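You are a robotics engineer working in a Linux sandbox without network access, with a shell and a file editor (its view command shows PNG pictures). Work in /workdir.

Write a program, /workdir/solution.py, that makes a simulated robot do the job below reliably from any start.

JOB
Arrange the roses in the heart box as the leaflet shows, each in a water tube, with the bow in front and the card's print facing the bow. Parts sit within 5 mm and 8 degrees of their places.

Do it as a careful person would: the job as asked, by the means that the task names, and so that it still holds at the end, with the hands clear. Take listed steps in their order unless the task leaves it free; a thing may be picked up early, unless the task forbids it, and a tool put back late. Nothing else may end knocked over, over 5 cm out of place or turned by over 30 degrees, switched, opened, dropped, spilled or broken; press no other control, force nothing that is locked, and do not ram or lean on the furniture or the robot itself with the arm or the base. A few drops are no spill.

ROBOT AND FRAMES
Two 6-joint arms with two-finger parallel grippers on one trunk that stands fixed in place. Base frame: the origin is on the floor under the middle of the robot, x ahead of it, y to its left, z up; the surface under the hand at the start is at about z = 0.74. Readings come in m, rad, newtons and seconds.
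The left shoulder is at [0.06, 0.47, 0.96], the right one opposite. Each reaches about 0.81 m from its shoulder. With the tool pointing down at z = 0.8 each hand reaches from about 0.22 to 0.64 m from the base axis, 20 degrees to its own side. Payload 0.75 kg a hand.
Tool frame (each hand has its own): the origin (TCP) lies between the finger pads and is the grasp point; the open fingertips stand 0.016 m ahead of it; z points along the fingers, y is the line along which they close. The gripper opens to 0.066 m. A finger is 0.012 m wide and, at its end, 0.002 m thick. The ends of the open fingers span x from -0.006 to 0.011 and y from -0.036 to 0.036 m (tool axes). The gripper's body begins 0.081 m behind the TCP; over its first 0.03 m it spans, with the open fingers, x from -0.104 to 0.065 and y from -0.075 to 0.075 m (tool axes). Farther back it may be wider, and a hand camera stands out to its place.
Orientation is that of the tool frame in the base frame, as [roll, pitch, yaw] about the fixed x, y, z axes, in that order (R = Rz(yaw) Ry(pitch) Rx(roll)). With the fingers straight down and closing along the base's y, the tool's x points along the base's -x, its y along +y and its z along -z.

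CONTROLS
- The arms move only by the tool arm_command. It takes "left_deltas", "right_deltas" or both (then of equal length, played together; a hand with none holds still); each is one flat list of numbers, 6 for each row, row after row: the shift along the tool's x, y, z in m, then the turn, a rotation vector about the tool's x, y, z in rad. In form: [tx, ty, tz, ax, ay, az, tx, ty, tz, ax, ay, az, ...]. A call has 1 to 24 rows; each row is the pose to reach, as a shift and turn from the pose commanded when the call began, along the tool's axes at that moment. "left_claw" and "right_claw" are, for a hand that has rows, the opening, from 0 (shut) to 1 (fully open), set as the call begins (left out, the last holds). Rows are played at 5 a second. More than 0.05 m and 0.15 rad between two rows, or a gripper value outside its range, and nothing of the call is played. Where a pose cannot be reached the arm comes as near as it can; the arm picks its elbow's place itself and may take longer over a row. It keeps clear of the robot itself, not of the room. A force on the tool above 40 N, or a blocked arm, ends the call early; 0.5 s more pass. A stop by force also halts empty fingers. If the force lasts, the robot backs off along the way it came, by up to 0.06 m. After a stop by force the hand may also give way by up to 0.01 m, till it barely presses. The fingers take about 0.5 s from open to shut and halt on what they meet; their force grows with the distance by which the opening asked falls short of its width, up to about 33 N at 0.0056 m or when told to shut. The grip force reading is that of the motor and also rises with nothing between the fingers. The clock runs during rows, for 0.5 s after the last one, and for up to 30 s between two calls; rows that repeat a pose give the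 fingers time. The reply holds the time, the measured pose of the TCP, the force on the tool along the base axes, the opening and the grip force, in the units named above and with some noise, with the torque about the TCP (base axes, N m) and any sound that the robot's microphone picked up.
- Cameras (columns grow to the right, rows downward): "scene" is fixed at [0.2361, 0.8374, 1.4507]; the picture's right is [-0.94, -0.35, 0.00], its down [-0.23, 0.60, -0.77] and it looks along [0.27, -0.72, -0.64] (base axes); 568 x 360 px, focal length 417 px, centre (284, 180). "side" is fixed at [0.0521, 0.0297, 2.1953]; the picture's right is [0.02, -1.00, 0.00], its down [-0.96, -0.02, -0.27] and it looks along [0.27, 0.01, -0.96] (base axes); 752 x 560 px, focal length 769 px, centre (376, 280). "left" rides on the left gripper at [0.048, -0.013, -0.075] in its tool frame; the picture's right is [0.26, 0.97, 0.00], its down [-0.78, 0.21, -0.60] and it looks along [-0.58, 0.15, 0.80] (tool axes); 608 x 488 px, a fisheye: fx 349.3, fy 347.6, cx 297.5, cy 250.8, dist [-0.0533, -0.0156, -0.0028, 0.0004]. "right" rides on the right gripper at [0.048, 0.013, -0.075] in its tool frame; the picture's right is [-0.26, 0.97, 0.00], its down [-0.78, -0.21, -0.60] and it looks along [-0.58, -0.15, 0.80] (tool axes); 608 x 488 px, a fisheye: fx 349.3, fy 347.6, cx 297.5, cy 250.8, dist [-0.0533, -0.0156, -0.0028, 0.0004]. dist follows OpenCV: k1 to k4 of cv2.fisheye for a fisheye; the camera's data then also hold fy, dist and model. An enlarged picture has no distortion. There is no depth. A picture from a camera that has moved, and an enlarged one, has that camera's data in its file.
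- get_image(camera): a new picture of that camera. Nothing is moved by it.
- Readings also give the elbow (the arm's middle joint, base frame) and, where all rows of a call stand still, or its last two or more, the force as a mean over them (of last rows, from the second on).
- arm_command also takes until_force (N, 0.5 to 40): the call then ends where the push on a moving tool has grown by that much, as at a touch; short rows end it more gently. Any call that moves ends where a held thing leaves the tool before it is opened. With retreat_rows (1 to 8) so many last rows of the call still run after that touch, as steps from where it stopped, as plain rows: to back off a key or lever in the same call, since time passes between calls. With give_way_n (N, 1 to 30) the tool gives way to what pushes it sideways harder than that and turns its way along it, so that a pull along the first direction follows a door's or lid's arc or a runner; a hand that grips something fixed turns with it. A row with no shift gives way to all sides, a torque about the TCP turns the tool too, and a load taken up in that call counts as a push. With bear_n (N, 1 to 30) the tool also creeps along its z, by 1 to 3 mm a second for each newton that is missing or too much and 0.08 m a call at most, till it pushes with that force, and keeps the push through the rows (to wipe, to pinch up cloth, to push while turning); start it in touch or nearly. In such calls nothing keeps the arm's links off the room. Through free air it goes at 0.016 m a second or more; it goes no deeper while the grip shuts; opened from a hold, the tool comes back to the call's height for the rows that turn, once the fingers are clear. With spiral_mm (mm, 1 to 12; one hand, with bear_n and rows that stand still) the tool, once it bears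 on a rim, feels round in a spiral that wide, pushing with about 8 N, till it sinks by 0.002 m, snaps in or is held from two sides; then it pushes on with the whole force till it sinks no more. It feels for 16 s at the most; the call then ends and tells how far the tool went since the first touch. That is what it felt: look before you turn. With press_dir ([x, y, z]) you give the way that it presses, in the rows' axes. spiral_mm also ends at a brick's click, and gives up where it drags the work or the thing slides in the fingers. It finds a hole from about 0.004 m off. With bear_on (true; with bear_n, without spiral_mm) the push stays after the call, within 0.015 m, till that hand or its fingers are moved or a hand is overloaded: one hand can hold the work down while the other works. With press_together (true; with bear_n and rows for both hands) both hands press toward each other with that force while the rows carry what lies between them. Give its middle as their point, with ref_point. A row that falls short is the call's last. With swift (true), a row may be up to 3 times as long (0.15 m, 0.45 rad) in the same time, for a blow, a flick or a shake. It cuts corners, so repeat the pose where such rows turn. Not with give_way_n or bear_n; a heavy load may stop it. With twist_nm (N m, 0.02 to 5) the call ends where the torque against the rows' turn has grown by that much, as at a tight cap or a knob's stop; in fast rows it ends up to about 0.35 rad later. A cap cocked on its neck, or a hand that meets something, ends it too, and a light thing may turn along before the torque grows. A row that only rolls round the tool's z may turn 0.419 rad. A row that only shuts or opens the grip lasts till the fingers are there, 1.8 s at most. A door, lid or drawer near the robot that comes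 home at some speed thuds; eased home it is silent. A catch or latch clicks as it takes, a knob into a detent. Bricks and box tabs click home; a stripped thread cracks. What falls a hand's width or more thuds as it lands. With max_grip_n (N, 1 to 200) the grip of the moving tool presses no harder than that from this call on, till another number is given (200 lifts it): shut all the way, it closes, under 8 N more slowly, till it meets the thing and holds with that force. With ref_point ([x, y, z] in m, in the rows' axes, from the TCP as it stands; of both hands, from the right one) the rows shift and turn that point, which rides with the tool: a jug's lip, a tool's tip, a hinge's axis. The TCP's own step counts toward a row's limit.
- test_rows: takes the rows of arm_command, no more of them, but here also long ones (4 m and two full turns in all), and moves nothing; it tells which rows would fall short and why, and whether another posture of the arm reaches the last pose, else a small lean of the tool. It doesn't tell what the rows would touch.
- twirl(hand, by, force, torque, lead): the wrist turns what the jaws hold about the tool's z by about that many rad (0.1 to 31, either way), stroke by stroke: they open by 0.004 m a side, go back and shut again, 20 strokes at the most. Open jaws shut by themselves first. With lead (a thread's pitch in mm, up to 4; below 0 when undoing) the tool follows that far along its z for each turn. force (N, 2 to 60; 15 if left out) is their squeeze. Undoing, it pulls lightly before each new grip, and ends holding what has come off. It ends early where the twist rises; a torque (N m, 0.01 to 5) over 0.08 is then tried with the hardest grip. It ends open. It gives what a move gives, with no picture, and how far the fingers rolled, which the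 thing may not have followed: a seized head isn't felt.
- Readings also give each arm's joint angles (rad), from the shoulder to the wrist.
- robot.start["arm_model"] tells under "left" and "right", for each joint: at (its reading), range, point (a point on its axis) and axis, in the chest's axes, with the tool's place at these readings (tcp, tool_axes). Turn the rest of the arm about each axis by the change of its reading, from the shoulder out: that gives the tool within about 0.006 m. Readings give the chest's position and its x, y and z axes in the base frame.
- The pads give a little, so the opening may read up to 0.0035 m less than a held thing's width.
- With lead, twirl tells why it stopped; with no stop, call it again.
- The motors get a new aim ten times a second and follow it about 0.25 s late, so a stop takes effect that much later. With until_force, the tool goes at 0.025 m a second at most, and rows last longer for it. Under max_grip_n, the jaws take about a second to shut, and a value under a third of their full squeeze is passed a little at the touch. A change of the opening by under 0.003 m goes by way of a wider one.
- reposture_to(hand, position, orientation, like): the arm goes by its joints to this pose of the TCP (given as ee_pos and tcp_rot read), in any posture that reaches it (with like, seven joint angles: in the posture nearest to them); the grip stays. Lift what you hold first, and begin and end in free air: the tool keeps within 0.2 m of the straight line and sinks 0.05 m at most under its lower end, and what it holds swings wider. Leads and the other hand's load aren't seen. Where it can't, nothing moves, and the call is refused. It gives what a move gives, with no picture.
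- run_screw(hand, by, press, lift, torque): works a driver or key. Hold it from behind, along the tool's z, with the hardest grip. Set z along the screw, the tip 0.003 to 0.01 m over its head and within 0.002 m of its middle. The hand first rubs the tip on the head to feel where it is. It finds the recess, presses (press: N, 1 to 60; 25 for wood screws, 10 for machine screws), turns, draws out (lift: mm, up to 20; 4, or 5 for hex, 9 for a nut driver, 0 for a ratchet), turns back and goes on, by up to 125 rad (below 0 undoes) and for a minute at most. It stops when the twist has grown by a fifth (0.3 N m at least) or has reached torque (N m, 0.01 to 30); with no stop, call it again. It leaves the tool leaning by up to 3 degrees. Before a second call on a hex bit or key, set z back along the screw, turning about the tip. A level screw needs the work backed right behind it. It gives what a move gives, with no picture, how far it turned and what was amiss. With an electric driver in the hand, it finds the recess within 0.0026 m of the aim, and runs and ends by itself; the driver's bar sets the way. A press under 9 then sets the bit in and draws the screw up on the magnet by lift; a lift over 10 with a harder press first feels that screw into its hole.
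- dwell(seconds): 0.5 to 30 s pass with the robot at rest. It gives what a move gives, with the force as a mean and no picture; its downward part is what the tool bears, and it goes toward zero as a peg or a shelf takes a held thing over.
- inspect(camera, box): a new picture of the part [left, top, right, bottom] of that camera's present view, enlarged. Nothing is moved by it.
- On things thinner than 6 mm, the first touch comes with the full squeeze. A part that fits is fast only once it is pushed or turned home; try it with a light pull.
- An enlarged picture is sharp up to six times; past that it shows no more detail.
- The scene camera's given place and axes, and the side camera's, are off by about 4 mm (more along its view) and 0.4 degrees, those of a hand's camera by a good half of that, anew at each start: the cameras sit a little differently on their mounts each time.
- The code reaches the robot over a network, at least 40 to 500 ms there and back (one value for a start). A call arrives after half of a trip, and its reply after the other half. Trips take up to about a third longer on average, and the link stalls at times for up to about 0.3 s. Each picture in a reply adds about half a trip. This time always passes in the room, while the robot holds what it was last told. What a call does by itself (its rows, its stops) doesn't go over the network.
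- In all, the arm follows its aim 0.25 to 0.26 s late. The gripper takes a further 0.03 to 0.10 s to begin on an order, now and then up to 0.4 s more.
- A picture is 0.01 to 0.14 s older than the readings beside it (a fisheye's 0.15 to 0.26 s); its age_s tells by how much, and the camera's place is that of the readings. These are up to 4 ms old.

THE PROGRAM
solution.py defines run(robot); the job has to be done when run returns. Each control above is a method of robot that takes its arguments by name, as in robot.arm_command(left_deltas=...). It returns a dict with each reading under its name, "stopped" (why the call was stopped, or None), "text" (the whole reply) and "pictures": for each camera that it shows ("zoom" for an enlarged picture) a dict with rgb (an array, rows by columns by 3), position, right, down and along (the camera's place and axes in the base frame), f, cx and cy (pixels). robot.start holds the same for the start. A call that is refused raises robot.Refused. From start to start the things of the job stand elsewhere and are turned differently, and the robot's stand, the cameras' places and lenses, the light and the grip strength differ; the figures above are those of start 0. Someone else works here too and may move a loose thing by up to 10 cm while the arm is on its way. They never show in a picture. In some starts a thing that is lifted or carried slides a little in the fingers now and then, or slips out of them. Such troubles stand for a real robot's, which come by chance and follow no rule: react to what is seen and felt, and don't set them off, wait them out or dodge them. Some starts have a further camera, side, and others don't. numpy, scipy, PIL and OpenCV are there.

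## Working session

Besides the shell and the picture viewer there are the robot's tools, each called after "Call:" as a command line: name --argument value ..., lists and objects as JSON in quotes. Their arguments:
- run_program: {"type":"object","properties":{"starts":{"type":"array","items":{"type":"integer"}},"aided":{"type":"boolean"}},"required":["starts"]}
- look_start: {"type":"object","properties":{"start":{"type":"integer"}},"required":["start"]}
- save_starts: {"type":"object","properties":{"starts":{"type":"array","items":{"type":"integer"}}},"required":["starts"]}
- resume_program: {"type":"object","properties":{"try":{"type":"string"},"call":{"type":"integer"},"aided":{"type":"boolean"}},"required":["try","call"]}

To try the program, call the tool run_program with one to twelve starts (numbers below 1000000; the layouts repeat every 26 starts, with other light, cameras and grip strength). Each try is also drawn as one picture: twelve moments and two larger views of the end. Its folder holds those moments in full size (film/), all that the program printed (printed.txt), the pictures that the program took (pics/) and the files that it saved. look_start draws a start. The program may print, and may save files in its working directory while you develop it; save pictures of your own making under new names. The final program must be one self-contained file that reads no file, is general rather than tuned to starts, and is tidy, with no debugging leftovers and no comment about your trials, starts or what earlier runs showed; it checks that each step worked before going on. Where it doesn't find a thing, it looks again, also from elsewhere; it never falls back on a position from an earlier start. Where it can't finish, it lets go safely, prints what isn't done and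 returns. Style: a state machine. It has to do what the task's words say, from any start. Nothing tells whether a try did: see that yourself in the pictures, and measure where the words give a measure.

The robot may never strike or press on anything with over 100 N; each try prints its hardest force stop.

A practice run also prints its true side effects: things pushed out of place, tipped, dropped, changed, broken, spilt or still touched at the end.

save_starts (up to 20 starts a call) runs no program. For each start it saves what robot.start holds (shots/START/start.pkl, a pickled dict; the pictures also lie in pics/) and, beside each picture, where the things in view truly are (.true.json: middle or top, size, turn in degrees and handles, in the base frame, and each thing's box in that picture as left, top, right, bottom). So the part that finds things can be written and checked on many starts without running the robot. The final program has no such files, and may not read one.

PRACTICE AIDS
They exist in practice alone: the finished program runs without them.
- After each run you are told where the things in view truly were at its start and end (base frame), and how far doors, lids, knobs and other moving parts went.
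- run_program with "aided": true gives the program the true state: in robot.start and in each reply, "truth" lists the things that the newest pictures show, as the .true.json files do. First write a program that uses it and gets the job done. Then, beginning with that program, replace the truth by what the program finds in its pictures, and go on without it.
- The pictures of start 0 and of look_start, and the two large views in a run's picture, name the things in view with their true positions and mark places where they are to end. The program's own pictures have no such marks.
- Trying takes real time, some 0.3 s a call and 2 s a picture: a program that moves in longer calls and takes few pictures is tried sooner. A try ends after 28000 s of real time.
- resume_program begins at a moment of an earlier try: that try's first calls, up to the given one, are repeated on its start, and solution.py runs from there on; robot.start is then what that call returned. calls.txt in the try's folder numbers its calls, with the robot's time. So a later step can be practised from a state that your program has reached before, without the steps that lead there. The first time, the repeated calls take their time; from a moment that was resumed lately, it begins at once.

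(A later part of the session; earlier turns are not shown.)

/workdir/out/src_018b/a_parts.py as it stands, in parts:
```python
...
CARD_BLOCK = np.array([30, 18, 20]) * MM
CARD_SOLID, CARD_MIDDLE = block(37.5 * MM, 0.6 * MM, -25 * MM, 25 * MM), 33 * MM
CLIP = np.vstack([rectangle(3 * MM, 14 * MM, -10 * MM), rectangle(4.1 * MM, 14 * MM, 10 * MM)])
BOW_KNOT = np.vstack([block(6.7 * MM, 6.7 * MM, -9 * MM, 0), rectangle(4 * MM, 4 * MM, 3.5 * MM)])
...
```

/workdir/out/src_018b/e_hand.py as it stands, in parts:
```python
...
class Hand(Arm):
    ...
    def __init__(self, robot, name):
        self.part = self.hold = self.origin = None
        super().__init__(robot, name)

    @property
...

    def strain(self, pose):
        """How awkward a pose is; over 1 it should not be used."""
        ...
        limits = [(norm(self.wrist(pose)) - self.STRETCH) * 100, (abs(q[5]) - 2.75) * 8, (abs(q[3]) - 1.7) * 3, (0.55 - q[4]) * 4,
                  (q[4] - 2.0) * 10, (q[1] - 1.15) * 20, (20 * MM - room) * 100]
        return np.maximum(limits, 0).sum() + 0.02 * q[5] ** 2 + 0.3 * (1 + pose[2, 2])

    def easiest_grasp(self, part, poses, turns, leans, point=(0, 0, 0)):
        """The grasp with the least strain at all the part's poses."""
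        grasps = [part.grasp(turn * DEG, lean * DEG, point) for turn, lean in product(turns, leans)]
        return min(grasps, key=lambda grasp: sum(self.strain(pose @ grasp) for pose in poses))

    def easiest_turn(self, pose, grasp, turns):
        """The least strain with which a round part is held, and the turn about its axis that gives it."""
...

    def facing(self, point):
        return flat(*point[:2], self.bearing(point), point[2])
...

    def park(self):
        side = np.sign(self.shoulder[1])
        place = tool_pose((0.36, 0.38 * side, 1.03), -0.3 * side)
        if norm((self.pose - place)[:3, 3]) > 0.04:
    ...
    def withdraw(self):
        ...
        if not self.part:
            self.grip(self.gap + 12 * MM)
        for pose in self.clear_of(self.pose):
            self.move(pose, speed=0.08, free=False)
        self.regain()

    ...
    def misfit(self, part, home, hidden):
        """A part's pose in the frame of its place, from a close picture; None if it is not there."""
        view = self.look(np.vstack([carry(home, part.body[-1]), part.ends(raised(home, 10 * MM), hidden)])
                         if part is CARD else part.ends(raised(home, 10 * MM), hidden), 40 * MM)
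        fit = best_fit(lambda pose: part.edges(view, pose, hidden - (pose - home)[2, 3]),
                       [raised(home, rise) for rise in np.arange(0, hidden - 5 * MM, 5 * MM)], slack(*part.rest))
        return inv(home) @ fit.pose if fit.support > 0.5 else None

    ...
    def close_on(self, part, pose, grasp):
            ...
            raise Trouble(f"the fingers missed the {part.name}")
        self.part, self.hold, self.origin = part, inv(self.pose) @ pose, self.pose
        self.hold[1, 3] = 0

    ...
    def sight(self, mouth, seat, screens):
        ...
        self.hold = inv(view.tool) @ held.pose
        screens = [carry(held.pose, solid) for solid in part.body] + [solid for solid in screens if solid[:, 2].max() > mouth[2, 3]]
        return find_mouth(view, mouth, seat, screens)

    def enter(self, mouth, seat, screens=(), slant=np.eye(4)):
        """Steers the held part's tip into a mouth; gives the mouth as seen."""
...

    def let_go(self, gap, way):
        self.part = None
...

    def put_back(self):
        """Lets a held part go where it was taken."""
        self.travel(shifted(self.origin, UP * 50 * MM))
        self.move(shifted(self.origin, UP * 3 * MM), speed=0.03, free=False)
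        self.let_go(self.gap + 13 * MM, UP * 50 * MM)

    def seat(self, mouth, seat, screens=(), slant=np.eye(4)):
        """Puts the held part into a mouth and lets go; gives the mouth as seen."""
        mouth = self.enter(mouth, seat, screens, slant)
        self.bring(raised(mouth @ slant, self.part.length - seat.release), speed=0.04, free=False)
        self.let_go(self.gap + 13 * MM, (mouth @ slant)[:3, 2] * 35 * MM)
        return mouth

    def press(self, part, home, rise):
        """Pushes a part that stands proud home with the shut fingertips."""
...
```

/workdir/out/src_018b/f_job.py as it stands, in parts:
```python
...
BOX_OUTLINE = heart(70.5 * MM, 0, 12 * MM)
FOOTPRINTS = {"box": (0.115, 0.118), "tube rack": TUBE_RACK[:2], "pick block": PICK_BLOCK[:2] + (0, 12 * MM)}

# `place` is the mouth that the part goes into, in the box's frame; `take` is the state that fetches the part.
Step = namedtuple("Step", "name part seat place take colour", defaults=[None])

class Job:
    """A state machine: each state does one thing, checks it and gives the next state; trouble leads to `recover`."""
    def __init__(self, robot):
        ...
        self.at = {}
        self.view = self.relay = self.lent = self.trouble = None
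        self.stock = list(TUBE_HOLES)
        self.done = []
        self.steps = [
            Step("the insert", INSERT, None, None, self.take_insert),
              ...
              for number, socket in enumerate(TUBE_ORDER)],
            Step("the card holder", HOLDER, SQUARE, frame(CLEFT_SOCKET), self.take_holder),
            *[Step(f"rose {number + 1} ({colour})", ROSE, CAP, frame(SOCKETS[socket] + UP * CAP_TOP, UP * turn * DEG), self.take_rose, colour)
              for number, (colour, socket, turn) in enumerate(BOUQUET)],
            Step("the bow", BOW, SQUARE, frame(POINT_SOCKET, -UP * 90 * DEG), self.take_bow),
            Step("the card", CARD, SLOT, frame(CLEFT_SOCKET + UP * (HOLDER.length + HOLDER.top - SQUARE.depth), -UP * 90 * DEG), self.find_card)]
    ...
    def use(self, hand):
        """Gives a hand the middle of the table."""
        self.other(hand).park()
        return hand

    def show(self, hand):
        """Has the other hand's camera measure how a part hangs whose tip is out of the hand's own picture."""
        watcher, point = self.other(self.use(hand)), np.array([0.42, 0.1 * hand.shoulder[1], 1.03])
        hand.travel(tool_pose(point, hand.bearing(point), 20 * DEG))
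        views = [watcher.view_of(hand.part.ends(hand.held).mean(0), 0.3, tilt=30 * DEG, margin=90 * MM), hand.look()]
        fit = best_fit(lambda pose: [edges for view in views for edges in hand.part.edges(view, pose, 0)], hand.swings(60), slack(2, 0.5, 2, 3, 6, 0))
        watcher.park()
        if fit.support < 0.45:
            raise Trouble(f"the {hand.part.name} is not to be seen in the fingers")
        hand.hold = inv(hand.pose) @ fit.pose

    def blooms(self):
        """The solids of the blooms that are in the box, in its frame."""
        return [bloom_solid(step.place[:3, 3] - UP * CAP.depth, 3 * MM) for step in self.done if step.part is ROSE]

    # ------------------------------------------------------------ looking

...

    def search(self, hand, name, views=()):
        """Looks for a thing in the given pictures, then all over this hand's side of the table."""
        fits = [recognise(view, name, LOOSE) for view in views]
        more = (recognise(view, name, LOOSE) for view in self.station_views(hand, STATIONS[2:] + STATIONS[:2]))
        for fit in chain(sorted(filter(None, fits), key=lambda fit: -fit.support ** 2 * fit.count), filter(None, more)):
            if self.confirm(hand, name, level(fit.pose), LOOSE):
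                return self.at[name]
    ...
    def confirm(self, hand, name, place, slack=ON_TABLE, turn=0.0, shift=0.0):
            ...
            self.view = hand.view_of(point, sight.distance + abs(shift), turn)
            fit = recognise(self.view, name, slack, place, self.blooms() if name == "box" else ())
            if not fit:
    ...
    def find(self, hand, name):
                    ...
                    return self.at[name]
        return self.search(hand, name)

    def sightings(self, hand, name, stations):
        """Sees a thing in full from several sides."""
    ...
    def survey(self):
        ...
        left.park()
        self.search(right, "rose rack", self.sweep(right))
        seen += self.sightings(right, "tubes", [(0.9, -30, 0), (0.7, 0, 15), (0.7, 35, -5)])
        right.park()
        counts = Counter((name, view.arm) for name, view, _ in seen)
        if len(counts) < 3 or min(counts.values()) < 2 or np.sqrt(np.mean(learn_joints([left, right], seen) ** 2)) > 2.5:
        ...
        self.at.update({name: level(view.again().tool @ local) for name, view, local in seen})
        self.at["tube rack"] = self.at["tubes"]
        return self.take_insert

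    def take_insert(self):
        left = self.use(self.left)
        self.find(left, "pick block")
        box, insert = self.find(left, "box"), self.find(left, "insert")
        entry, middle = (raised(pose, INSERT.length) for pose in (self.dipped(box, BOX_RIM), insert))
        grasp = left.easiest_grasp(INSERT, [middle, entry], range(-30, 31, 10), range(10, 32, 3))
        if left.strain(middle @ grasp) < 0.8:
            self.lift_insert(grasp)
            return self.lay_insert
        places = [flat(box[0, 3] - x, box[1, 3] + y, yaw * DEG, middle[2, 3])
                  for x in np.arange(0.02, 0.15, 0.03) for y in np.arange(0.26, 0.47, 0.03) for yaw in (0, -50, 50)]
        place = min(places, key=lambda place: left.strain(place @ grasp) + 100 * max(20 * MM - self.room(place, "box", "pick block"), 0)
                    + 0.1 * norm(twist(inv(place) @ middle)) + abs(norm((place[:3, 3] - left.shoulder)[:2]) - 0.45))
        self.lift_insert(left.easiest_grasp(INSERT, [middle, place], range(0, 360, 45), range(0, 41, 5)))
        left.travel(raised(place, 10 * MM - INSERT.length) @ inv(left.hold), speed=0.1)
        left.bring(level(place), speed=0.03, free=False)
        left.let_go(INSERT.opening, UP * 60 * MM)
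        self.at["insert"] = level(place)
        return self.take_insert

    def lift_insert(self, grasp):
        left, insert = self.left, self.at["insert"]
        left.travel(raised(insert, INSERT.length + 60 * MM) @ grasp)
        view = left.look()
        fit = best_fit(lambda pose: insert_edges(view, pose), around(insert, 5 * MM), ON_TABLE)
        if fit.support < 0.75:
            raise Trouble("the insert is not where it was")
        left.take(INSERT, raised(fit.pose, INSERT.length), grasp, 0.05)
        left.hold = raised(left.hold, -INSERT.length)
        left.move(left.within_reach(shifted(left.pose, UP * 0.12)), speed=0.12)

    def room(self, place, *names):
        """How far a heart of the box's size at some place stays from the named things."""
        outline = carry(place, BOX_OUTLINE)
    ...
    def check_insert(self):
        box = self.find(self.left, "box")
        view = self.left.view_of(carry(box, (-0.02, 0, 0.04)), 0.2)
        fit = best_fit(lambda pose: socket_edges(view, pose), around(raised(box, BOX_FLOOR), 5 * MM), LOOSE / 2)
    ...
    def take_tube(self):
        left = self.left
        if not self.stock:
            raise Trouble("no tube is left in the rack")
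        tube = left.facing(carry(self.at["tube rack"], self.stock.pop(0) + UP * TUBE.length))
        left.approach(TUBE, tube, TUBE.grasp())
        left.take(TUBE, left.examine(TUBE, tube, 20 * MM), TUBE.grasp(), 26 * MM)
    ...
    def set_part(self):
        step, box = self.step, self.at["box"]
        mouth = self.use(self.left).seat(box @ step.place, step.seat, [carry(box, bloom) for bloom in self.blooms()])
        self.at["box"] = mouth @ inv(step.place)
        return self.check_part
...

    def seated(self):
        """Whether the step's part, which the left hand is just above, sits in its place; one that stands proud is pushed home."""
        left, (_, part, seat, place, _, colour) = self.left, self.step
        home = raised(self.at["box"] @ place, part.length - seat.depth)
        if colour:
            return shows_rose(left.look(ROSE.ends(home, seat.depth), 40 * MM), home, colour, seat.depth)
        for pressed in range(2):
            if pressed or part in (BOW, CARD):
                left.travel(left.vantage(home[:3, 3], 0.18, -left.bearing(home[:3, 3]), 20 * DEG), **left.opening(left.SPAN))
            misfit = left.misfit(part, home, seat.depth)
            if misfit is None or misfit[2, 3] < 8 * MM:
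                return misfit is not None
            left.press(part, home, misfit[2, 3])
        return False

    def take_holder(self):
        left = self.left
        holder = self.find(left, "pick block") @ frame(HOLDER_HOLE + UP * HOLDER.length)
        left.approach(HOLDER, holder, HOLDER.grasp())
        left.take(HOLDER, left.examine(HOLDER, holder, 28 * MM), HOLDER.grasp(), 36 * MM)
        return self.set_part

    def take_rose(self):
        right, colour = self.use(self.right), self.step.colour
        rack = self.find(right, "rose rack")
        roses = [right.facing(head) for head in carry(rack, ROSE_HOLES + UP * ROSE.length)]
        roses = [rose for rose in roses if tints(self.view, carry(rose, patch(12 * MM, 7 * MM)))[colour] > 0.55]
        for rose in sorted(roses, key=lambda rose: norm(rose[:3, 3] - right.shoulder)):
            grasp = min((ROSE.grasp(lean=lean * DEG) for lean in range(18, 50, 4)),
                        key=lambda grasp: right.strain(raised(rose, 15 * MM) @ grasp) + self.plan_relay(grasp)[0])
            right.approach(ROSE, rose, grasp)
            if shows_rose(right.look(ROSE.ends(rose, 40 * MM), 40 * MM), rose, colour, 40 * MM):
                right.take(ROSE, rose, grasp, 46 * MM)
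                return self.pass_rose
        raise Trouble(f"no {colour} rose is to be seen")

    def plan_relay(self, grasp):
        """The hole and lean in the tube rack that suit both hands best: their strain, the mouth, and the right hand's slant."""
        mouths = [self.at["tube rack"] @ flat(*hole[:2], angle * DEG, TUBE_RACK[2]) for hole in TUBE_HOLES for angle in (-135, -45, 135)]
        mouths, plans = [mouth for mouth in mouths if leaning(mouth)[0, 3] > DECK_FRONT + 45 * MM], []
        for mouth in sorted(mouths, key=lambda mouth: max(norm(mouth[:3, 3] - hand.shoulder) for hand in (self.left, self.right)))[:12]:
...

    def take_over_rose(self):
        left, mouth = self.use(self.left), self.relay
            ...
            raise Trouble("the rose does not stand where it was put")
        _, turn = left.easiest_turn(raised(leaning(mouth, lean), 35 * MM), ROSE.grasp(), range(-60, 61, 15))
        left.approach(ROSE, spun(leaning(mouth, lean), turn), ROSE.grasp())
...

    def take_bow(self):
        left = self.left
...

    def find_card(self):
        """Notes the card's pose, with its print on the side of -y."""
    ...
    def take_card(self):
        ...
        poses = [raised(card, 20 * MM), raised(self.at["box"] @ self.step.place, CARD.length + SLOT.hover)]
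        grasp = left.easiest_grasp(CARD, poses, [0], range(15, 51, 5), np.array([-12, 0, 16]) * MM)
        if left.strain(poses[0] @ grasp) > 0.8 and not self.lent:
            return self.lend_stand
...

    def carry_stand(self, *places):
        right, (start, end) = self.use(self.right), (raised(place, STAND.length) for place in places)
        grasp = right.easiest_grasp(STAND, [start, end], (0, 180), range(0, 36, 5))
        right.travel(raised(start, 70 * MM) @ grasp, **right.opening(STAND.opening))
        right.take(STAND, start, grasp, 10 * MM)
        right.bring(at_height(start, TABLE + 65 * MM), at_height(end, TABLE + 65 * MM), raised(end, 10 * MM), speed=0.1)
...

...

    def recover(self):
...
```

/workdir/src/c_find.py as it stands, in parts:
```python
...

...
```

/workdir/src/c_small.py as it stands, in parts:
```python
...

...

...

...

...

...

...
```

View /workdir/out/a.png

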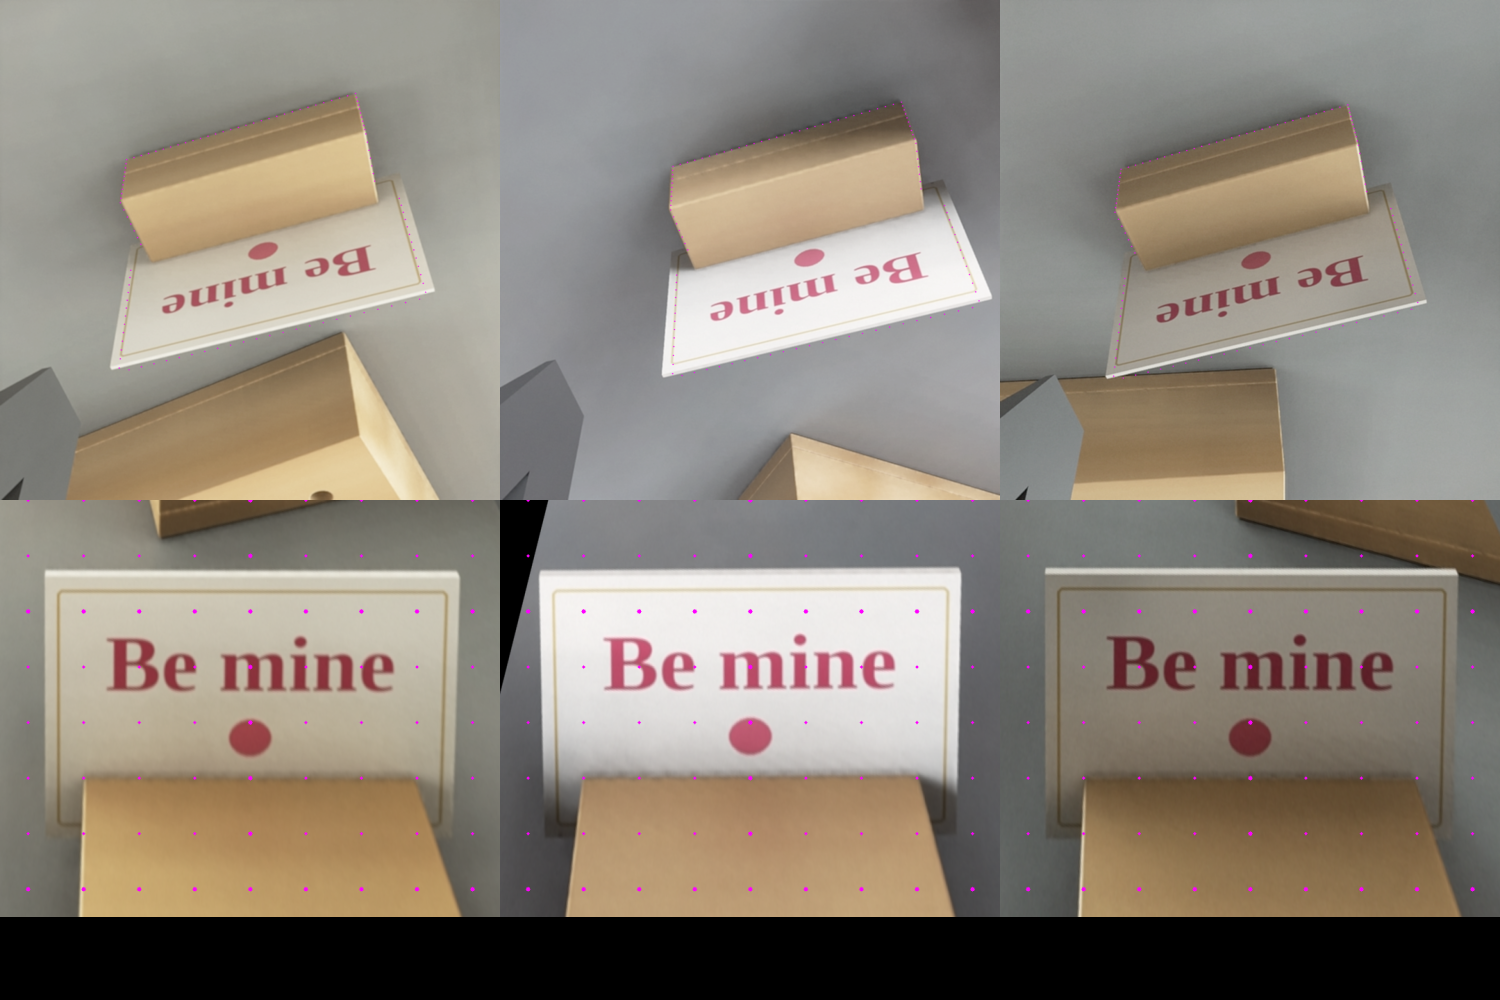

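```bash
cd /workdir && cat > /tmp/e1.py <<'E'
exec(open('/workdir/dev/ed.py').read())
sub('src/a_parts.py','block(35 * MM, 0.6','block(37.5 * MM, 0.6',
'rectangle(3 * MM, 13.5 * MM, -10 * MM), rectangle(4.1 * MM, 13.5 * MM, 10 * MM)','rectangle(3 * MM, 14 * MM, -10 * MM), rectangle(4.1 * MM, 14 * MM, 10 * MM)',
'CLIP =','CARD_DOT = circle(3.7 * MM, 0, (0, -5.7 * MM))[:, [0, 2, 1]]\nCLIP =')
cut('src/c_small.py','def card_in_clip','def leaning','''def card_in_clip(view, card):
    """From the printed side: where the clip would have the card, and where the card is; None if either is not there."""
    face = resample(np.array([[14, -3, -20], [14, -3.5, 0], [-14, -3.5, 0], [-14, -3, -20]]) * MM, MM) + UP * (SLOT.depth - CARD.length)
    home = best_fit(lambda pose: [loop_edges(view, image, pose, face) for image in (view.yellow, view.colour)],
                    around(card, 5 * MM, 3), slack(4, 4, 2, 0, 0.5, 1))
    guesses = [home.pose @ frame((x * MM, 0, z * MM)) for z in (0, 5, 10, 15) for x in sorted(range(-20, 21, 5), key=abs)]
    fit = best_fit(lambda pose: card_edges(view, pose, 0) + [loop_edges(view, view.rosy, pose, CARD_DOT)] * 4, guesses, slack(*CARD.rest))
    return (home.pose, fit.pose) if min(home.support, fit.support) > 0.5 and shows_print(view, fit.pose) else None


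''')
s=open('src/c_small.py').read().replace('13.5,','14,');open('src/c_small.py','w').write(s)
E
python3 /tmp/e1.py; python3 dev/t48.py;  cat > dev/t49.py <<'E'
exec(open('/workdir/dev/off.py').read())
ims=[]
for r,i in(('018_109',246),('018_121',363)):
    v,F=load(r,i);g=raised(F['guess'],.002);_b=best_fit;FF=[]
    def best_fit(s,*a,**k): f=_b(s,*a,**k);FF.append((f,s(f.pose)));return f
    print(card_in_clip(v,g) is None);best_fit=_b;im=None
    for f,e in FF: print(r,f.support,f.count,vv(inv(g)@f.pose));im=draw(v,e,f.pose,2,im,col=(255,0,255));g=f.pose
    ims.append(im)
show(ims,2,700)
E
python3 dev/t49.py
```

```text
018_109 242 0.875 168 [ 2.27 -1.71  0.    0.    0.   -0.  ] [-107.12   -6.72  101.  ]
018_109 244 0.9166667 168 [ 1.76 -1.97  0.    0.    0.   -0.  ] [-101.59   -2.3   104.86]
018_121 361 0.83928573 168 [ 7.67  1.57  0.    0.    0.   -0.  ] [-108.47   -2.27   91.26]
018_118 237 0.96428573 168 [ 2.49  0.29  0.    0.    0.   -0.  ] [-107.95   -0.72  104.64]
018_118 239 0.97619045 168 [ 2.38  0.17  0.    0.    0.   -0.  ] [-102.98   -1.23  106.05]
018_118 243 0.9583333 168 [ 2.39  0.27  0.    0.    0.   -0.  ] [-102.53   -0.93  106.28]
False
018_109 0.896631 192 [ 4.06  0.23  1.91 -0.    0.05 -0.46]
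018_109 0.7474315 264 [-3.51  0.    0.56 -0.    0.2   0.25]
False
018_121 0.87252456 192 [ 4.1  -2.88  4.39 -0.    0.04 -0.02]
018_121 0.74385923 264 [ 2.41  0.    0.62  0.   -2.84 -2.49]
```

```bash
cd /workdir && cat > /tmp/e1.py <<'E'
exec(open('/workdir/dev/ed.py').read())
H='src/e_hand.py'
sub(H,'        self.part = self.hold = self.origin = None\n','        self.part = self.hold = self.origin = None\n        self.clutter = np.zeros((0, 3))\n',
'def strain(self, pose):','def strain(self, pose, gap=Arm.SPAN):',
'(20 * MM - room) * 100]','(20 * MM - room) * 100,\n                  (8 * MM - clearance(carry(inv(pose), self.clutter), gap)) * 200]',
'self.strain(pose @ grasp) for pose in poses','self.strain(pose @ grasp, part.opening) for pose in poses',
'tool_pose((0.36, 0.38 * side, 1.03), -0.3 * side)','tool_pose((0.38, 0.38 * side, 1.06), -70 * DEG * side, 35 * DEG)',
'    def park(self):\n','    def park(self):\n        """Rests at its own side, with the middle of the table in the camera\'s view."""\n',
'''            self.grip(self.gap + 12 * MM)
''','''            self.grip(self.gap + 12 * MM)
        elif self.clear_of(self.pose):
            self.move(self.within_reach(raised(self.held, 30 * MM) @ inv(self.hold)), speed=0.06, free=False)
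''',
'''        view = self.look(np.vstack([carry(home, part.body[-1]), part.ends(raised(home, 10 * MM), hidden)])
                         if part is CARD else part.ends(raised(home, 10 * MM), hidden), 40 * MM)
        fit = best_fit(lambda pose: part.edges(view, pose, hidden - (pose - home)[2, 3]),
                       [raised(home, rise) for rise in np.arange(0, hidden - 5 * MM, 5 * MM)], slack(*part.rest))
''','''        view = self.look(part.ends(raised(home, 10 * MM), hidden), 40 * MM)
        guesses = [home @ frame((0, side * MM, rise)) for side in (0, -4, 4) for rise in np.arange(0, hidden - 5 * MM, 5 * MM)]
        fit = best_fit(lambda pose: part.edges(view, pose, hidden - (pose - home)[2, 3]), guesses, slack(*part.rest))
''',
'inv(self.pose) @ pose, self.pose\n','inv(self.pose) @ pose, pose\n')
cut(H,'    def easiest_turn','    def facing','''    def easiest_turn(self, part, pose, grasp, turns):
        """The least strain with which a round part is drawn from a pose, and the turn about its axis that gives it."""
        return min((max(self.strain(raised(spun(pose, turn), rise) @ grasp, part.opening) for rise in (0, 40 * MM)) + 0.05 * abs(np.sin(turn)), turn)
                   for turn in np.multiply(turns, DEG))

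''')
cut(H,'    def enter(','    def let_go','''    def hover(self, mouth, seat):
        """Where the tool waits above a mouth."""
        return raised(mouth, self.part.length + seat.hover) @ inv(self.hold) @ frame(seat.aside)

    def enter(self, mouth, seat, screens=(), slant=np.eye(4)):
        """Steers the held part's tip into the mouth above which it hovers; gives the mouth as seen."""
        length, dip, sighted = self.part.length, 12 * MM, self.sees_tip
        for attempt in range(4):
            if attempt:
                self.move(*map(self.within_reach, [raised(self.held, seat.hover) @ inv(self.hold), self.hover(mouth @ slant, seat)]), speed=0.06)
            seen = self.sight(mouth, seat, screens) if sighted else mouth
            if seen is None:
                continue
            mouth, rim = seen, raised(seen @ slant, length)
            if norm(carry((self.hover(mouth @ slant, seat) - self.pose) @ self.hold, -UP * length)) > 12 * MM:
                continue
            self.bring(raised(rim, 11 * MM), raised(rim, 5 * MM), speed=0.05)
            self.settle(raised(rim, 5 * MM) @ inv(self.hold))
            if self.bring(raised(rim, -dip), speed=0.025, free=False) < 6 * MM and (not sighted or self.is_in(mouth, seat)):
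                return mouth
        raise Trouble(f"the {self.part.name} does not go in")

    def is_in(self, mouth, seat):
        """Whether the held part is seen to end in a mouth, and not beside it."""
        hidden = self.part.length + carry(inv(self.held), mouth[:3, 3])[2]
        view = self.look(self.part.ends(self.held), 30 * MM)
        pose = self.fit_held(view, hidden - 3 * MM).pose
        end = stalk_end(view, pose) if self.part is ROSE else view.project(self.part.ends(pose, hidden)[1])
        return norm(view.on_level(end, mouth[2, 3]) - mouth[:3, 3]) < seat.leeway

''')
cut(H,'    def put_back','    def press','''    def put_back(self):
        """Lets a held part go where it was taken."""
        self.travel(raised(self.origin, 50 * MM) @ inv(self.hold))
        self.bring(raised(self.origin, 3 * MM), speed=0.03, free=False)
        self.let_go(self.gap + 13 * MM, self.origin[:3, 2] * 50 * MM)

    def seat(self, mouth, seat, screens):
        """Puts the held part into the mouth above which it hovers, and lets go; gives the mouth as seen."""
        mouth = self.enter(mouth, seat, screens)
        self.bring(raised(mouth, self.part.length - seat.release), speed=0.04, free=False)
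        self.let_go(self.gap + 13 * MM, UP * 35 * MM)
        return mouth

''')
sub('src/c_find.py','def wood_layers','''def box_change(before, after, box):
    """The share of the ground about the box's near side that has turned dark or light between two pictures."""
    ground = carry(box, np.vstack([heart(radius * MM, 0) for radius in range(50, 101, 5)]))
    ground = ground[norm(ground - after.eye, axis=1) < norm(box[:3, 3] - after.eye)]
    return np.mean(abs(np.subtract(*(sample(view.dark, view.project(ground)) for view in (before, after)))) > 0.5)


def wood_layers''')
J='src/f_job.py'
cut(J,'# `place` is the mouth','class Job','''
@dataclass(eq=False)
class Step:
    name: str
    part: Part
    seat: Seat
    place: np.ndarray  # the mouth that the part goes into, in the box's frame
    take: Callable  # the state that fetches the part
    colour: str = None

    @property
    def home(self):
        return raised(self.place, self.part.length - self.seat.depth)


''')
sub(J,'FOOTPRINTS =','PICKS = {HOLDER: frame(HOLDER_HOLE + UP * HOLDER.length), BOW: frame(BOW_HOLE + UP * BOW.length, -UP * 90 * DEG)}\nFOOTPRINTS =',
'self.view = self.relay = self.lent = self.trouble = None','self.view = self.glimpse = self.spare = self.relay = self.lent = self.trouble = None',
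'        self.done = []\n','        self.roses, self.done = [], []\n',
'''        self.other(hand).park()
        return hand
''','''        self.other(hand).park()
        self.note_clutter()
        return hand

    def load(self):
        """The tops of the parts that are in the box, in its frame."""
        return [carry(step.home, step.part.body[-1]) for step in self.done if step.seat]

    def note_clutter(self):
        """Tells the hands what stands about on the table, the step's own part aside."""
        if "tube rack" in self.at:
            box = self.at["box"]
            solids = [carry(box, solid) for solid in self.load() + [heart(70 * MM, BOX_RIM)]]
            solids += [carry(self.at["pick block"] @ PICKS[step.part], solid) for step in self.steps[1:] if step.part in PICKS for solid in step.part.body]
            solids += [carry(rose, ROSE.body[-1]) for rose in self.roses]
            solids += [carry(raised(self.at["card block"], CARD_MIDDLE), CARD_SOLID)] * (len(self.steps) > 1)
            self.left.clutter = self.right.clutter = np.vstack([filled(solid) for solid in solids])
''',
'self.blooms() if name','self.load() if name',
'''        self.search(right, "rose rack", self.sweep(right))
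''','''        views = self.sweep(right)
        self.search(right, "rose rack", views)
''',
'''        self.at["tube rack"] = self.at["tubes"]
''','''        self.search(right, "card block", [view.again() for view in views], ON_TABLE)
        self.at["tube rack"] = self.at["tubes"]
''',
'''(0.7, 35, -5)])
        right.park()
''','''(0.7, 35, -5)])
''',
'def search(self, hand, name, views=()):','def search(self, hand, name, views, slack=LOOSE):',
'[recognise(view, name, LOOSE) for view in views]','[recognise(view, name, slack) for view in views]',
'(recognise(view, name, LOOSE) for view in self.station','(recognise(view, name, slack) for view in self.station',
'level(fit.pose), LOOSE):','level(fit.pose), slack):','return self.search(hand, name)','return self.search(hand, name, [], ON_TABLE)',
'''    def sightings(''','''    def find_box(self):
        """Once the insert is in, what its sockets told of the box's pose holds, unless the rim is seen elsewhere."""
        left, before = self.use(self.left), self.at["box"]
        self.glimpse = self.right.look()
        if norm(carry(self.find(left, "box") - before, BOX_OUTLINE), axis=1).max() < 12 * MM and self.done:
            self.at["box"] = before
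        return self.at["box"]

    def box_has_moved(self):
        """What the resting right hand's camera tells, since it last looked."""
        before, self.glimpse = self.glimpse, self.right.look()
        return box_change(before, self.glimpse, self.at["box"]) > 0.1

    def sightings(''',
'''        view = left.look()
        fit = fit_shape(lambda pose: socket_edges''','''        if self.box_has_moved():
            self.find(self.use(self.right), "box")
            self.spare = self.spare_place(frame(-UP * INSERT.length) @ inv(left.hold))
            return self.set_insert_down
        view = left.look()
        fit = fit_shape(lambda pose: socket_edges''',
'''        box = self.find(self.left, "box")
''','''        box = self.find_box()
''',
'''        left = self.left
        if not self.stock:''','''        left = self.use(self.left)
        if not self.stock:''',
'''        left.approach(TUBE, tube,''','''        tube = spun(tube, left.easiest_turn(TUBE, tube, TUBE.grasp(), range(-90, 91, 15))[1])
        left.approach(TUBE, tube,''',
'''        step, box = self.step, self.at["box"]
        mouth = self.use(self.left).seat(box @ step.place, step.seat, [carry(box, bloom) for bloom in self.blooms()])
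''','''        left, step, box = self.use(self.left), self.step, self.at["box"]
        left.travel(left.hover(box @ step.place, step.seat))
        if self.box_has_moved():
            raise Trouble("the box has been moved")
        mouth = left.seat(box @ step.place, step.seat, [carry(box, solid) for solid in self.load()])
''',
'self.take_holder),','self.take_pick),','self.take_bow),','self.take_pick),',
'''        left = self.use(self.left)
        self.refind_box(left)
''','''        left = self.use(self.left)
        self.find_box()
''',
'        self.refind_box(self.use(left))\n','        self.find_box()\n')
sub(H,'if solid[:, 2].max() > mouth[2, 3]]','if solid[:, 2].max() > mouth[2, 3] + 5 * MM]')
cut(J,'    def blooms','    # ------------------------------------------------------------ looking','')
cut(J,'    def refind_box','    def recover','')
cut(J,'    def take_bow','    def find_card','')
cut(J,'    def take_insert','    def lift_insert','''    def take_insert(self):
        left = self.use(self.left)
        self.find(left, "pick block")
        box, insert = self.find_box(), self.find(left, "insert")
        entry, middle = (raised(pose, INSERT.length) for pose in (self.dipped(box, BOX_RIM), insert))
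        grasp = self.use(left).easiest_grasp(INSERT, [middle, entry], range(-30, 31, 10), range(10, 32, 3))
        if left.strain(middle @ grasp, INSERT.opening) < 0.8:
            self.lift_insert(grasp)
            return self.lay_insert
        self.spare = self.spare_place(grasp)
        self.lift_insert(left.easiest_grasp(INSERT, [middle, raised(self.spare, INSERT.length)], range(0, 360, 45), range(0, 41, 5)))
        return self.set_insert_down

    def spare_place(self, grasp):
        """A free place for the insert, from which it can be taken with a given grasp."""
        left, box = self.left, self.at["box"]

        def cost(place):
            return (left.strain(raised(place, INSERT.length) @ grasp) + 100 * max(20 * MM - self.room(place, "box", "pick block"), 0)
                    + 0.1 * norm(twist(inv(place) @ self.at["insert"])) + abs(norm((place[:3, 3] - left.shoulder)[:2]) - 0.45))

        return min((flat(box[0, 3] - x, box[1, 3] + y, yaw * DEG) for x in np.arange(-0.04, 0.21, 0.03) for y in np.arange(0.26, 0.5, 0.03)
                    for yaw in (0, -50, 50)), key=cost)

    def set_insert_down(self):
        left = self.use(self.left)
        left.travel(raised(self.spare, 10 * MM) @ inv(left.hold), speed=0.1)
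        left.bring(self.spare, speed=0.03, free=False)
        left.let_go(INSERT.opening, UP * 60 * MM)
        self.at["insert"] = self.spare
        return self.take_insert

''')
cut(J,'    def seated','    def take_over_rose','''    def seated(self):
        """Whether the step's part, which the left hand is just above, sits in its place; one that stands proud is pushed home."""
        left, step = self.left, self.step
        part, depth, home = step.part, step.seat.depth, self.at["box"] @ step.home
        if part is ROSE:
            return shows_rose(left.look(ROSE.ends(home, depth), 40 * MM), home, step.colour, depth)
        if part is CARD:
            return self.centred(home)
        if part is BOW:
            left.grip(left.SPAN)
        for _ in range(2):
            misfit = left.misfit(part, home, depth)
            if misfit is None or misfit[2, 3] < 8 * MM:
                return misfit is not None
            left.press(part, home, misfit[2, 3])
            left.approach(part, raised(home, 20 * MM), part.grasp())
        return False

    def centred(self, home):
        """Whether the card is seen in the middle of the clip, with its print to the front; it is shifted there if need be."""
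        left = self.left
        for _ in range(4):
            seen = card_in_clip(left.view_of(home[:3, 3], 0.18, heading(home[:, 1]) - left.bearing(home[:3, 3]), 20 * DEG, 65 * MM), home)
            if seen is None:
                return False
            misfit = inv(seen[0]) @ seen[1]
            if norm(misfit[:3, 3]) < 2.8 * MM and abs(misfit[0, 2]) < 4.5 * DEG:
                return True
            grasp = left.easiest_grasp(CARD, [home], [0], (15, 25), CARD_PINCH)
            left.approach(CARD, seen[1], grasp)
            card = left.examine(CARD, seen[1], SLOT.depth)
            left.take(CARD, card, grasp, 2 * MM)
            left.settle(raised(card @ inv(misfit), MM) @ inv(left.hold), 0.8 * MM)
            left.let_go(CARD.opening, UP * 35 * MM)
        return False

    def take_pick(self):
        left, part = self.use(self.left), self.step.part
        pick = self.find(left, "pick block") @ PICKS[part]
        left.approach(part, pick, part.grasp())
        left.take(part, left.examine(part, pick, 28 * MM), part.grasp(), 36 * MM)
        return self.set_part

    def take_rose(self):
        """Takes the nearest rose of the step's colour; holes that the first picture hides get a look of their own."""
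        right, colour = self.use(self.right), self.step.colour
        roses = [right.facing(head) for head in carry(self.find(right, "rose rack"), ROSE_HOLES + UP * ROSE.length)]
        roses = [(rose, tints(self.view, carry(rose, patch(12 * MM, 7 * MM)))) for rose in roses]
        roses = [(rose, shares) for rose, shares in roses if not shares or max(shares.values()) > 0.3]
        for rose, shares in sorted(roses, key=lambda seen: (seen[1][colour] < 0.55, norm(seen[0][:3, 3] - right.shoulder))):
            if shares and shares[colour] < 0.2:
                continue
            self.roses = [other for other, _ in roses if other is not rose]
            grasp = self.use(right).easiest_grasp(ROSE, [rose, raised(rose, 20 * MM)], (0, -25, 25), range(18, 50, 4))
            right.approach(ROSE, rose, grasp)
            if shows_rose(right.look(ROSE.ends(rose, 40 * MM), 40 * MM), rose, colour, 40 * MM):
                right.take(ROSE, rose, grasp, 46 * MM)
                return self.pass_rose
        raise Trouble(f"no {colour} rose is to be seen")

    def plan_relay(self, giver):
        """The hole and diagonal of the tube rack that suit both hands best, and the giving hand's turn about the rose."""
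        plans = []
        for hole, diagonal in product(TUBE_HOLES, (-135, -45, 45, 135)):
            mouth = self.at["tube rack"] @ flat(*hole[:2], diagonal * DEG, TUBE_RACK[2])
            rose = leaning(mouth)
            taking = self.left.easiest_turn(ROSE, rose, ROSE.grasp(), range(-90, 91, 30))[0] + 5 * max(DECK_FRONT + 0.1 - rose[0, 3], 0)
            if not plans or taking < min(plan[0] for plan in plans):
                giving, turn = giver.easiest_turn(ROSE, rose, inv(giver.hold), range(-180, 180, 30))
                plans.append((giving + taking, mouth, turn))
        return min(plans, key=lambda plan: plan[0])[1:]

    def pass_rose(self):
        """Leans the rose in a hole of the emptied tube rack, which both hands reach."""
        giver = self.use(self.right if self.right.part else self.left)
        if not giver.sees_tip:
            self.show(giver)
            self.find(giver, "tube rack")
        mouth, turn = self.plan_relay(giver)
        slant = spun(frame((2 * MM, 0, 0), (0, LEAN, 0)), turn)
        giver.travel(giver.hover(mouth @ slant, RACK_HOLE))
        mouth = giver.enter(mouth, RACK_HOLE, slant=slant)
        rose = spun(leaning(mouth), turn)
        giver.bring(rose, speed=0.03, free=False)
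        self.relay = mouth
        giver.let_go(giver.SPAN, rose[:3, 2] * 40 * MM)
        return self.take_over_rose

''')
sub(J,'left.easiest_turn(raised(leaning(mouth, lean), 35 * MM), ROSE.grasp(), range(-60, 61, 15))','left.easiest_turn(ROSE, leaning(mouth, lean), ROSE.grasp(), range(-90, 91, 15))',
'np.array([-12, 0, 16]) * MM)','CARD_PINCH)','left.strain(poses[0] @ grasp) >','left.strain(poses[0] @ grasp, CARD.opening) >')
sub('src/a_parts.py','CARD_DOT =','CARD_PINCH = np.array([-12, 0, 16]) * MM\nCARD_DOT =')
E
python3 /tmp/e1.py; cat dev/mockall.sh; cat dev/mock_more.py 2>/dev/null
cat > dev/mock_more.py <<'E'
def box_change(a,b,box):
    g=carry(box,heart(.08,0));g=g[norm(g-b.eye,axis=1)<norm(box[:3,3]-b.eye)];M.flag('watchhidden',.8-sample(b.clear,b.project(g)).mean());return 0
def stalk_end(view,pose): return view.project(ROSE.ends(pose,.012)[1])
_n=[0]
def card_in_clip(view,card):
    _n[0]+=1;M.flag('cardhidden',.99-sample(view.clear,view.project(carry(card,CARD_SOLID))).mean());return card,card@frame((.004*(_n[0]%2),0,0))
def tints(view,pts):
    d=norm(np.array(W['roses']+[(9,9)])-pts.mean(0)[:2],axis=1);return Counter({k:float(d.min()<.03) for k in('red','pink','white')})
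_pr=Job.plan_relay
def plan_relay(s,g):
    m,t=_pr(s,g);M.flag('relaystrain',s.left.easiest_turn(ROSE,leaning(m),ROSE.grasp(),range(-90,91,30))[0]+g.easiest_turn(ROSE,leaning(m),inv(g.hold),[t/DEG])[0]-.6);return m,t
Job.plan_relay=plan_relay
E
time python3 dev/mock.py 0 4
```

```text
cd /workdir; (timeout 560 python3 dev/mock.py $(seq 0 12) > /tmp/m1 2>&1 &  timeout 560 python3 dev/mock.py $(seq 13 25) >/tmp/m2 2>&1; wait); cat /tmp/m1 /tmp/m2 | tr -d "':" | sed -E 's/ t=[0-9]+ cpu [0-9]+//'
0 t=940 cpu 10 {'set_part tube': {'watchhidden': 0.109}, 'set_part card holder': {'watchhidden': 0.109}, 'set_part rose': {'watchhidden': 0.109}, 'set_part bow': {'watchhidden': 0.109}, 'take_card': {'lean': 40.11}, 'set_part card': {'watchhidden': 0.109}}
4 t=859 cpu 11 {'set_part tube': {'watchhidden': 0.108}, 'set_part card holder': {'watchhidden': 0.108}, 'set_part rose': {'watchhidden': 0.108}, 'take_rose': {'lean': 25.785}, 'set_part bow': {'watchhidden': 0.108}, 'take_card': {'lean': 14.898}, 'set_part card': {'watchhidden': 0.108}}
real	0m21.865s
user	0m21.920s
sys	0m0.120s
```

```bash
cd /workdir && cat > /tmp/e1.py <<'E'
exec(open('/workdir/dev/ed.py').read())
H='src/e_hand.py';J='src/f_job.py'
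sub('src/a_parts.py','CARD_PINCH = np.array([-12, 0, 16]) * MM\n','')
sub('src/c_small.py','''    ahead: float = 4 * MM  # of the tool's origin, where it is gripped
''','''    pinch: tuple = (0, 0, 0)  # where it is gripped
    ahead: float = 4 * MM  # and how far that lies ahead of the tool's origin
''','lean=None, point=(0, 0, 0)):','lean=None):','tool_pose(point, turn, self.lean','tool_pose(self.pinch, turn, self.lean',
'"insert", 33 * MM, 7 * MM, 23 * MM, ahead','"insert", 0, 40 * MM, 23 * MM, pinch=(0, 0, 33 * MM), ahead',
'"card block", 14 * MM, 44 * MM, 35 * MM, ahead','"card block", 0, 58 * MM, 35 * MM, pinch=(0, 0, 14 * MM), ahead',
'card_edges, play=(1, 0.3, 1, 1, 3, 1), rest=(4, 0, 5, 0, 5, 3))','card_edges,\n            play=(1, 0.3, 1, 1, 3, 1), rest=(4, 0, 5, 0, 5, 3), pinch=(-12 * MM, 0, 16 * MM))')
sub(H,'turns, leans, point=(0, 0, 0)):','turns, leans):','lean * DEG, point) for','lean * DEG) for','-70 * DEG * side, 35 * DEG)','-70 * DEG * side, 47 * DEG)')
sub(J,'(15, 25), CARD_PINCH)','(15, 25))','5), CARD_PINCH)','5))',
'''        entry, middle = (raised(pose, INSERT.length) for pose in (self.dipped(box, BOX_RIM), insert))
''','','[middle, entry]','[insert, self.dipped(box, BOX_RIM)]','left.strain(middle @ grasp','left.strain(insert @ grasp',
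'[middle, raised(self.spare, INSERT.length)]','[insert, self.spare]','left.strain(raised(place, INSERT.length) @ grasp)','left.strain(place @ grasp)',
'frame(-UP * INSERT.length) @ inv(left.hold)','inv(left.hold)','raised(insert, INSERT.length + 60 * MM)','raised(insert, 60 * MM)',
'''raised(fit.pose, INSERT.length), grasp, 0.05)
        left.hold = raised(left.hold, -INSERT.length)
''','''fit.pose, grasp, 0.05)
''',
'''    def carry_stand(self, *places):
        right, (start, end) = self.use(self.right), (raised(place, STAND.length) for place in places)
''','''    def carry_stand(self, start, end):
        right = self.use(self.right)
''','at_height(start, TABLE + 65 * MM), at_height(end, TABLE + 65 * MM)','at_height(start, TABLE + 55 * MM), at_height(end, TABLE + 55 * MM)')
E
python3 /tmp/e1.py; bash dev/mockall.sh
```

```text
0 {take_card {lean 40.11}}
1 {take_card {ljump 0.015, lean 40.11}}
2 {take_card {lean 14.898}}
3 {take_card {lean 14.898}}
4 {take_rose {lean 25.785}, take_card {lean 14.898}}
5 {take_rose {lean 29.796}, take_card {lean 29.796}}
6 {take_card {ljump 0.019, lean 14.898}}
7 {lay_insert {lq4lo 0.033}, take_card {ljump 0.008, lean 29.796}}
8 {take_rose {lean 45.84, footout 0.7}, take_card {lean 14.898}}
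9 {take_card {lean 40.11}}
10 {take_card {lean 40.11}}
11 {lay_insert {lq4lo 0.001}, take_rose {lean 25.785}, lend_stand {lent 1.0}, take_card {rjump 0.025, lean 14.898}, review {rjump 0.025}}
12 {set_part tube {watchhidden 0.025}, set_part card holder {watchhidden 0.025}, set_part rose {watchhidden 0.025}, take_rose {lean 37.818}, set_part bow {watchhidden 0.025}, take_card {lean 34.953}, set_part card {watchhidden 0.025}}
13 {take_card {ljump 0.003, lean 40.11}}
14 {take_card {ljump 0.014, lean 34.953}}
15 {take_card {lean 34.953}}
16 {lend_stand {lent 1.0}, take_card {lean 14.898}}
17 {take_rose {lean 33.807}, take_card {lean 34.953}}
18 {take_card {lean 14.898}}
19 {lend_stand {lent 1.0}, take_card {lean 14.898}}
20 {take_card {ljump 0.002, lean 40.11}}
21 {take_card {ljump 0.016, lean 20.055}}
22 {take_card {lean 14.898}}
23 {take_card {lean 34.953}}
24 {take_card {ljump 0.024, lean 25.212}}
25 {take_card {ljump 0.019, lean 14.898}}
```

```bash
cd /workdir && cat >> dev/trace.py <<'E'
_bch=box_change
def box_change(*a):
    c=_bch(*a);log('    change %.3f pic %d'%(c,_S['pic']));return c
_wrap(Job,'plan_relay',lambda s,r,g:log('    relay',vv(inv(s.at['tube rack'])@r[0]),round(r[1]/DEG),vv(g.hold)))
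E
dev/mk.sh dev/trace.py dev/h1.py
```

```text
(no output)
```

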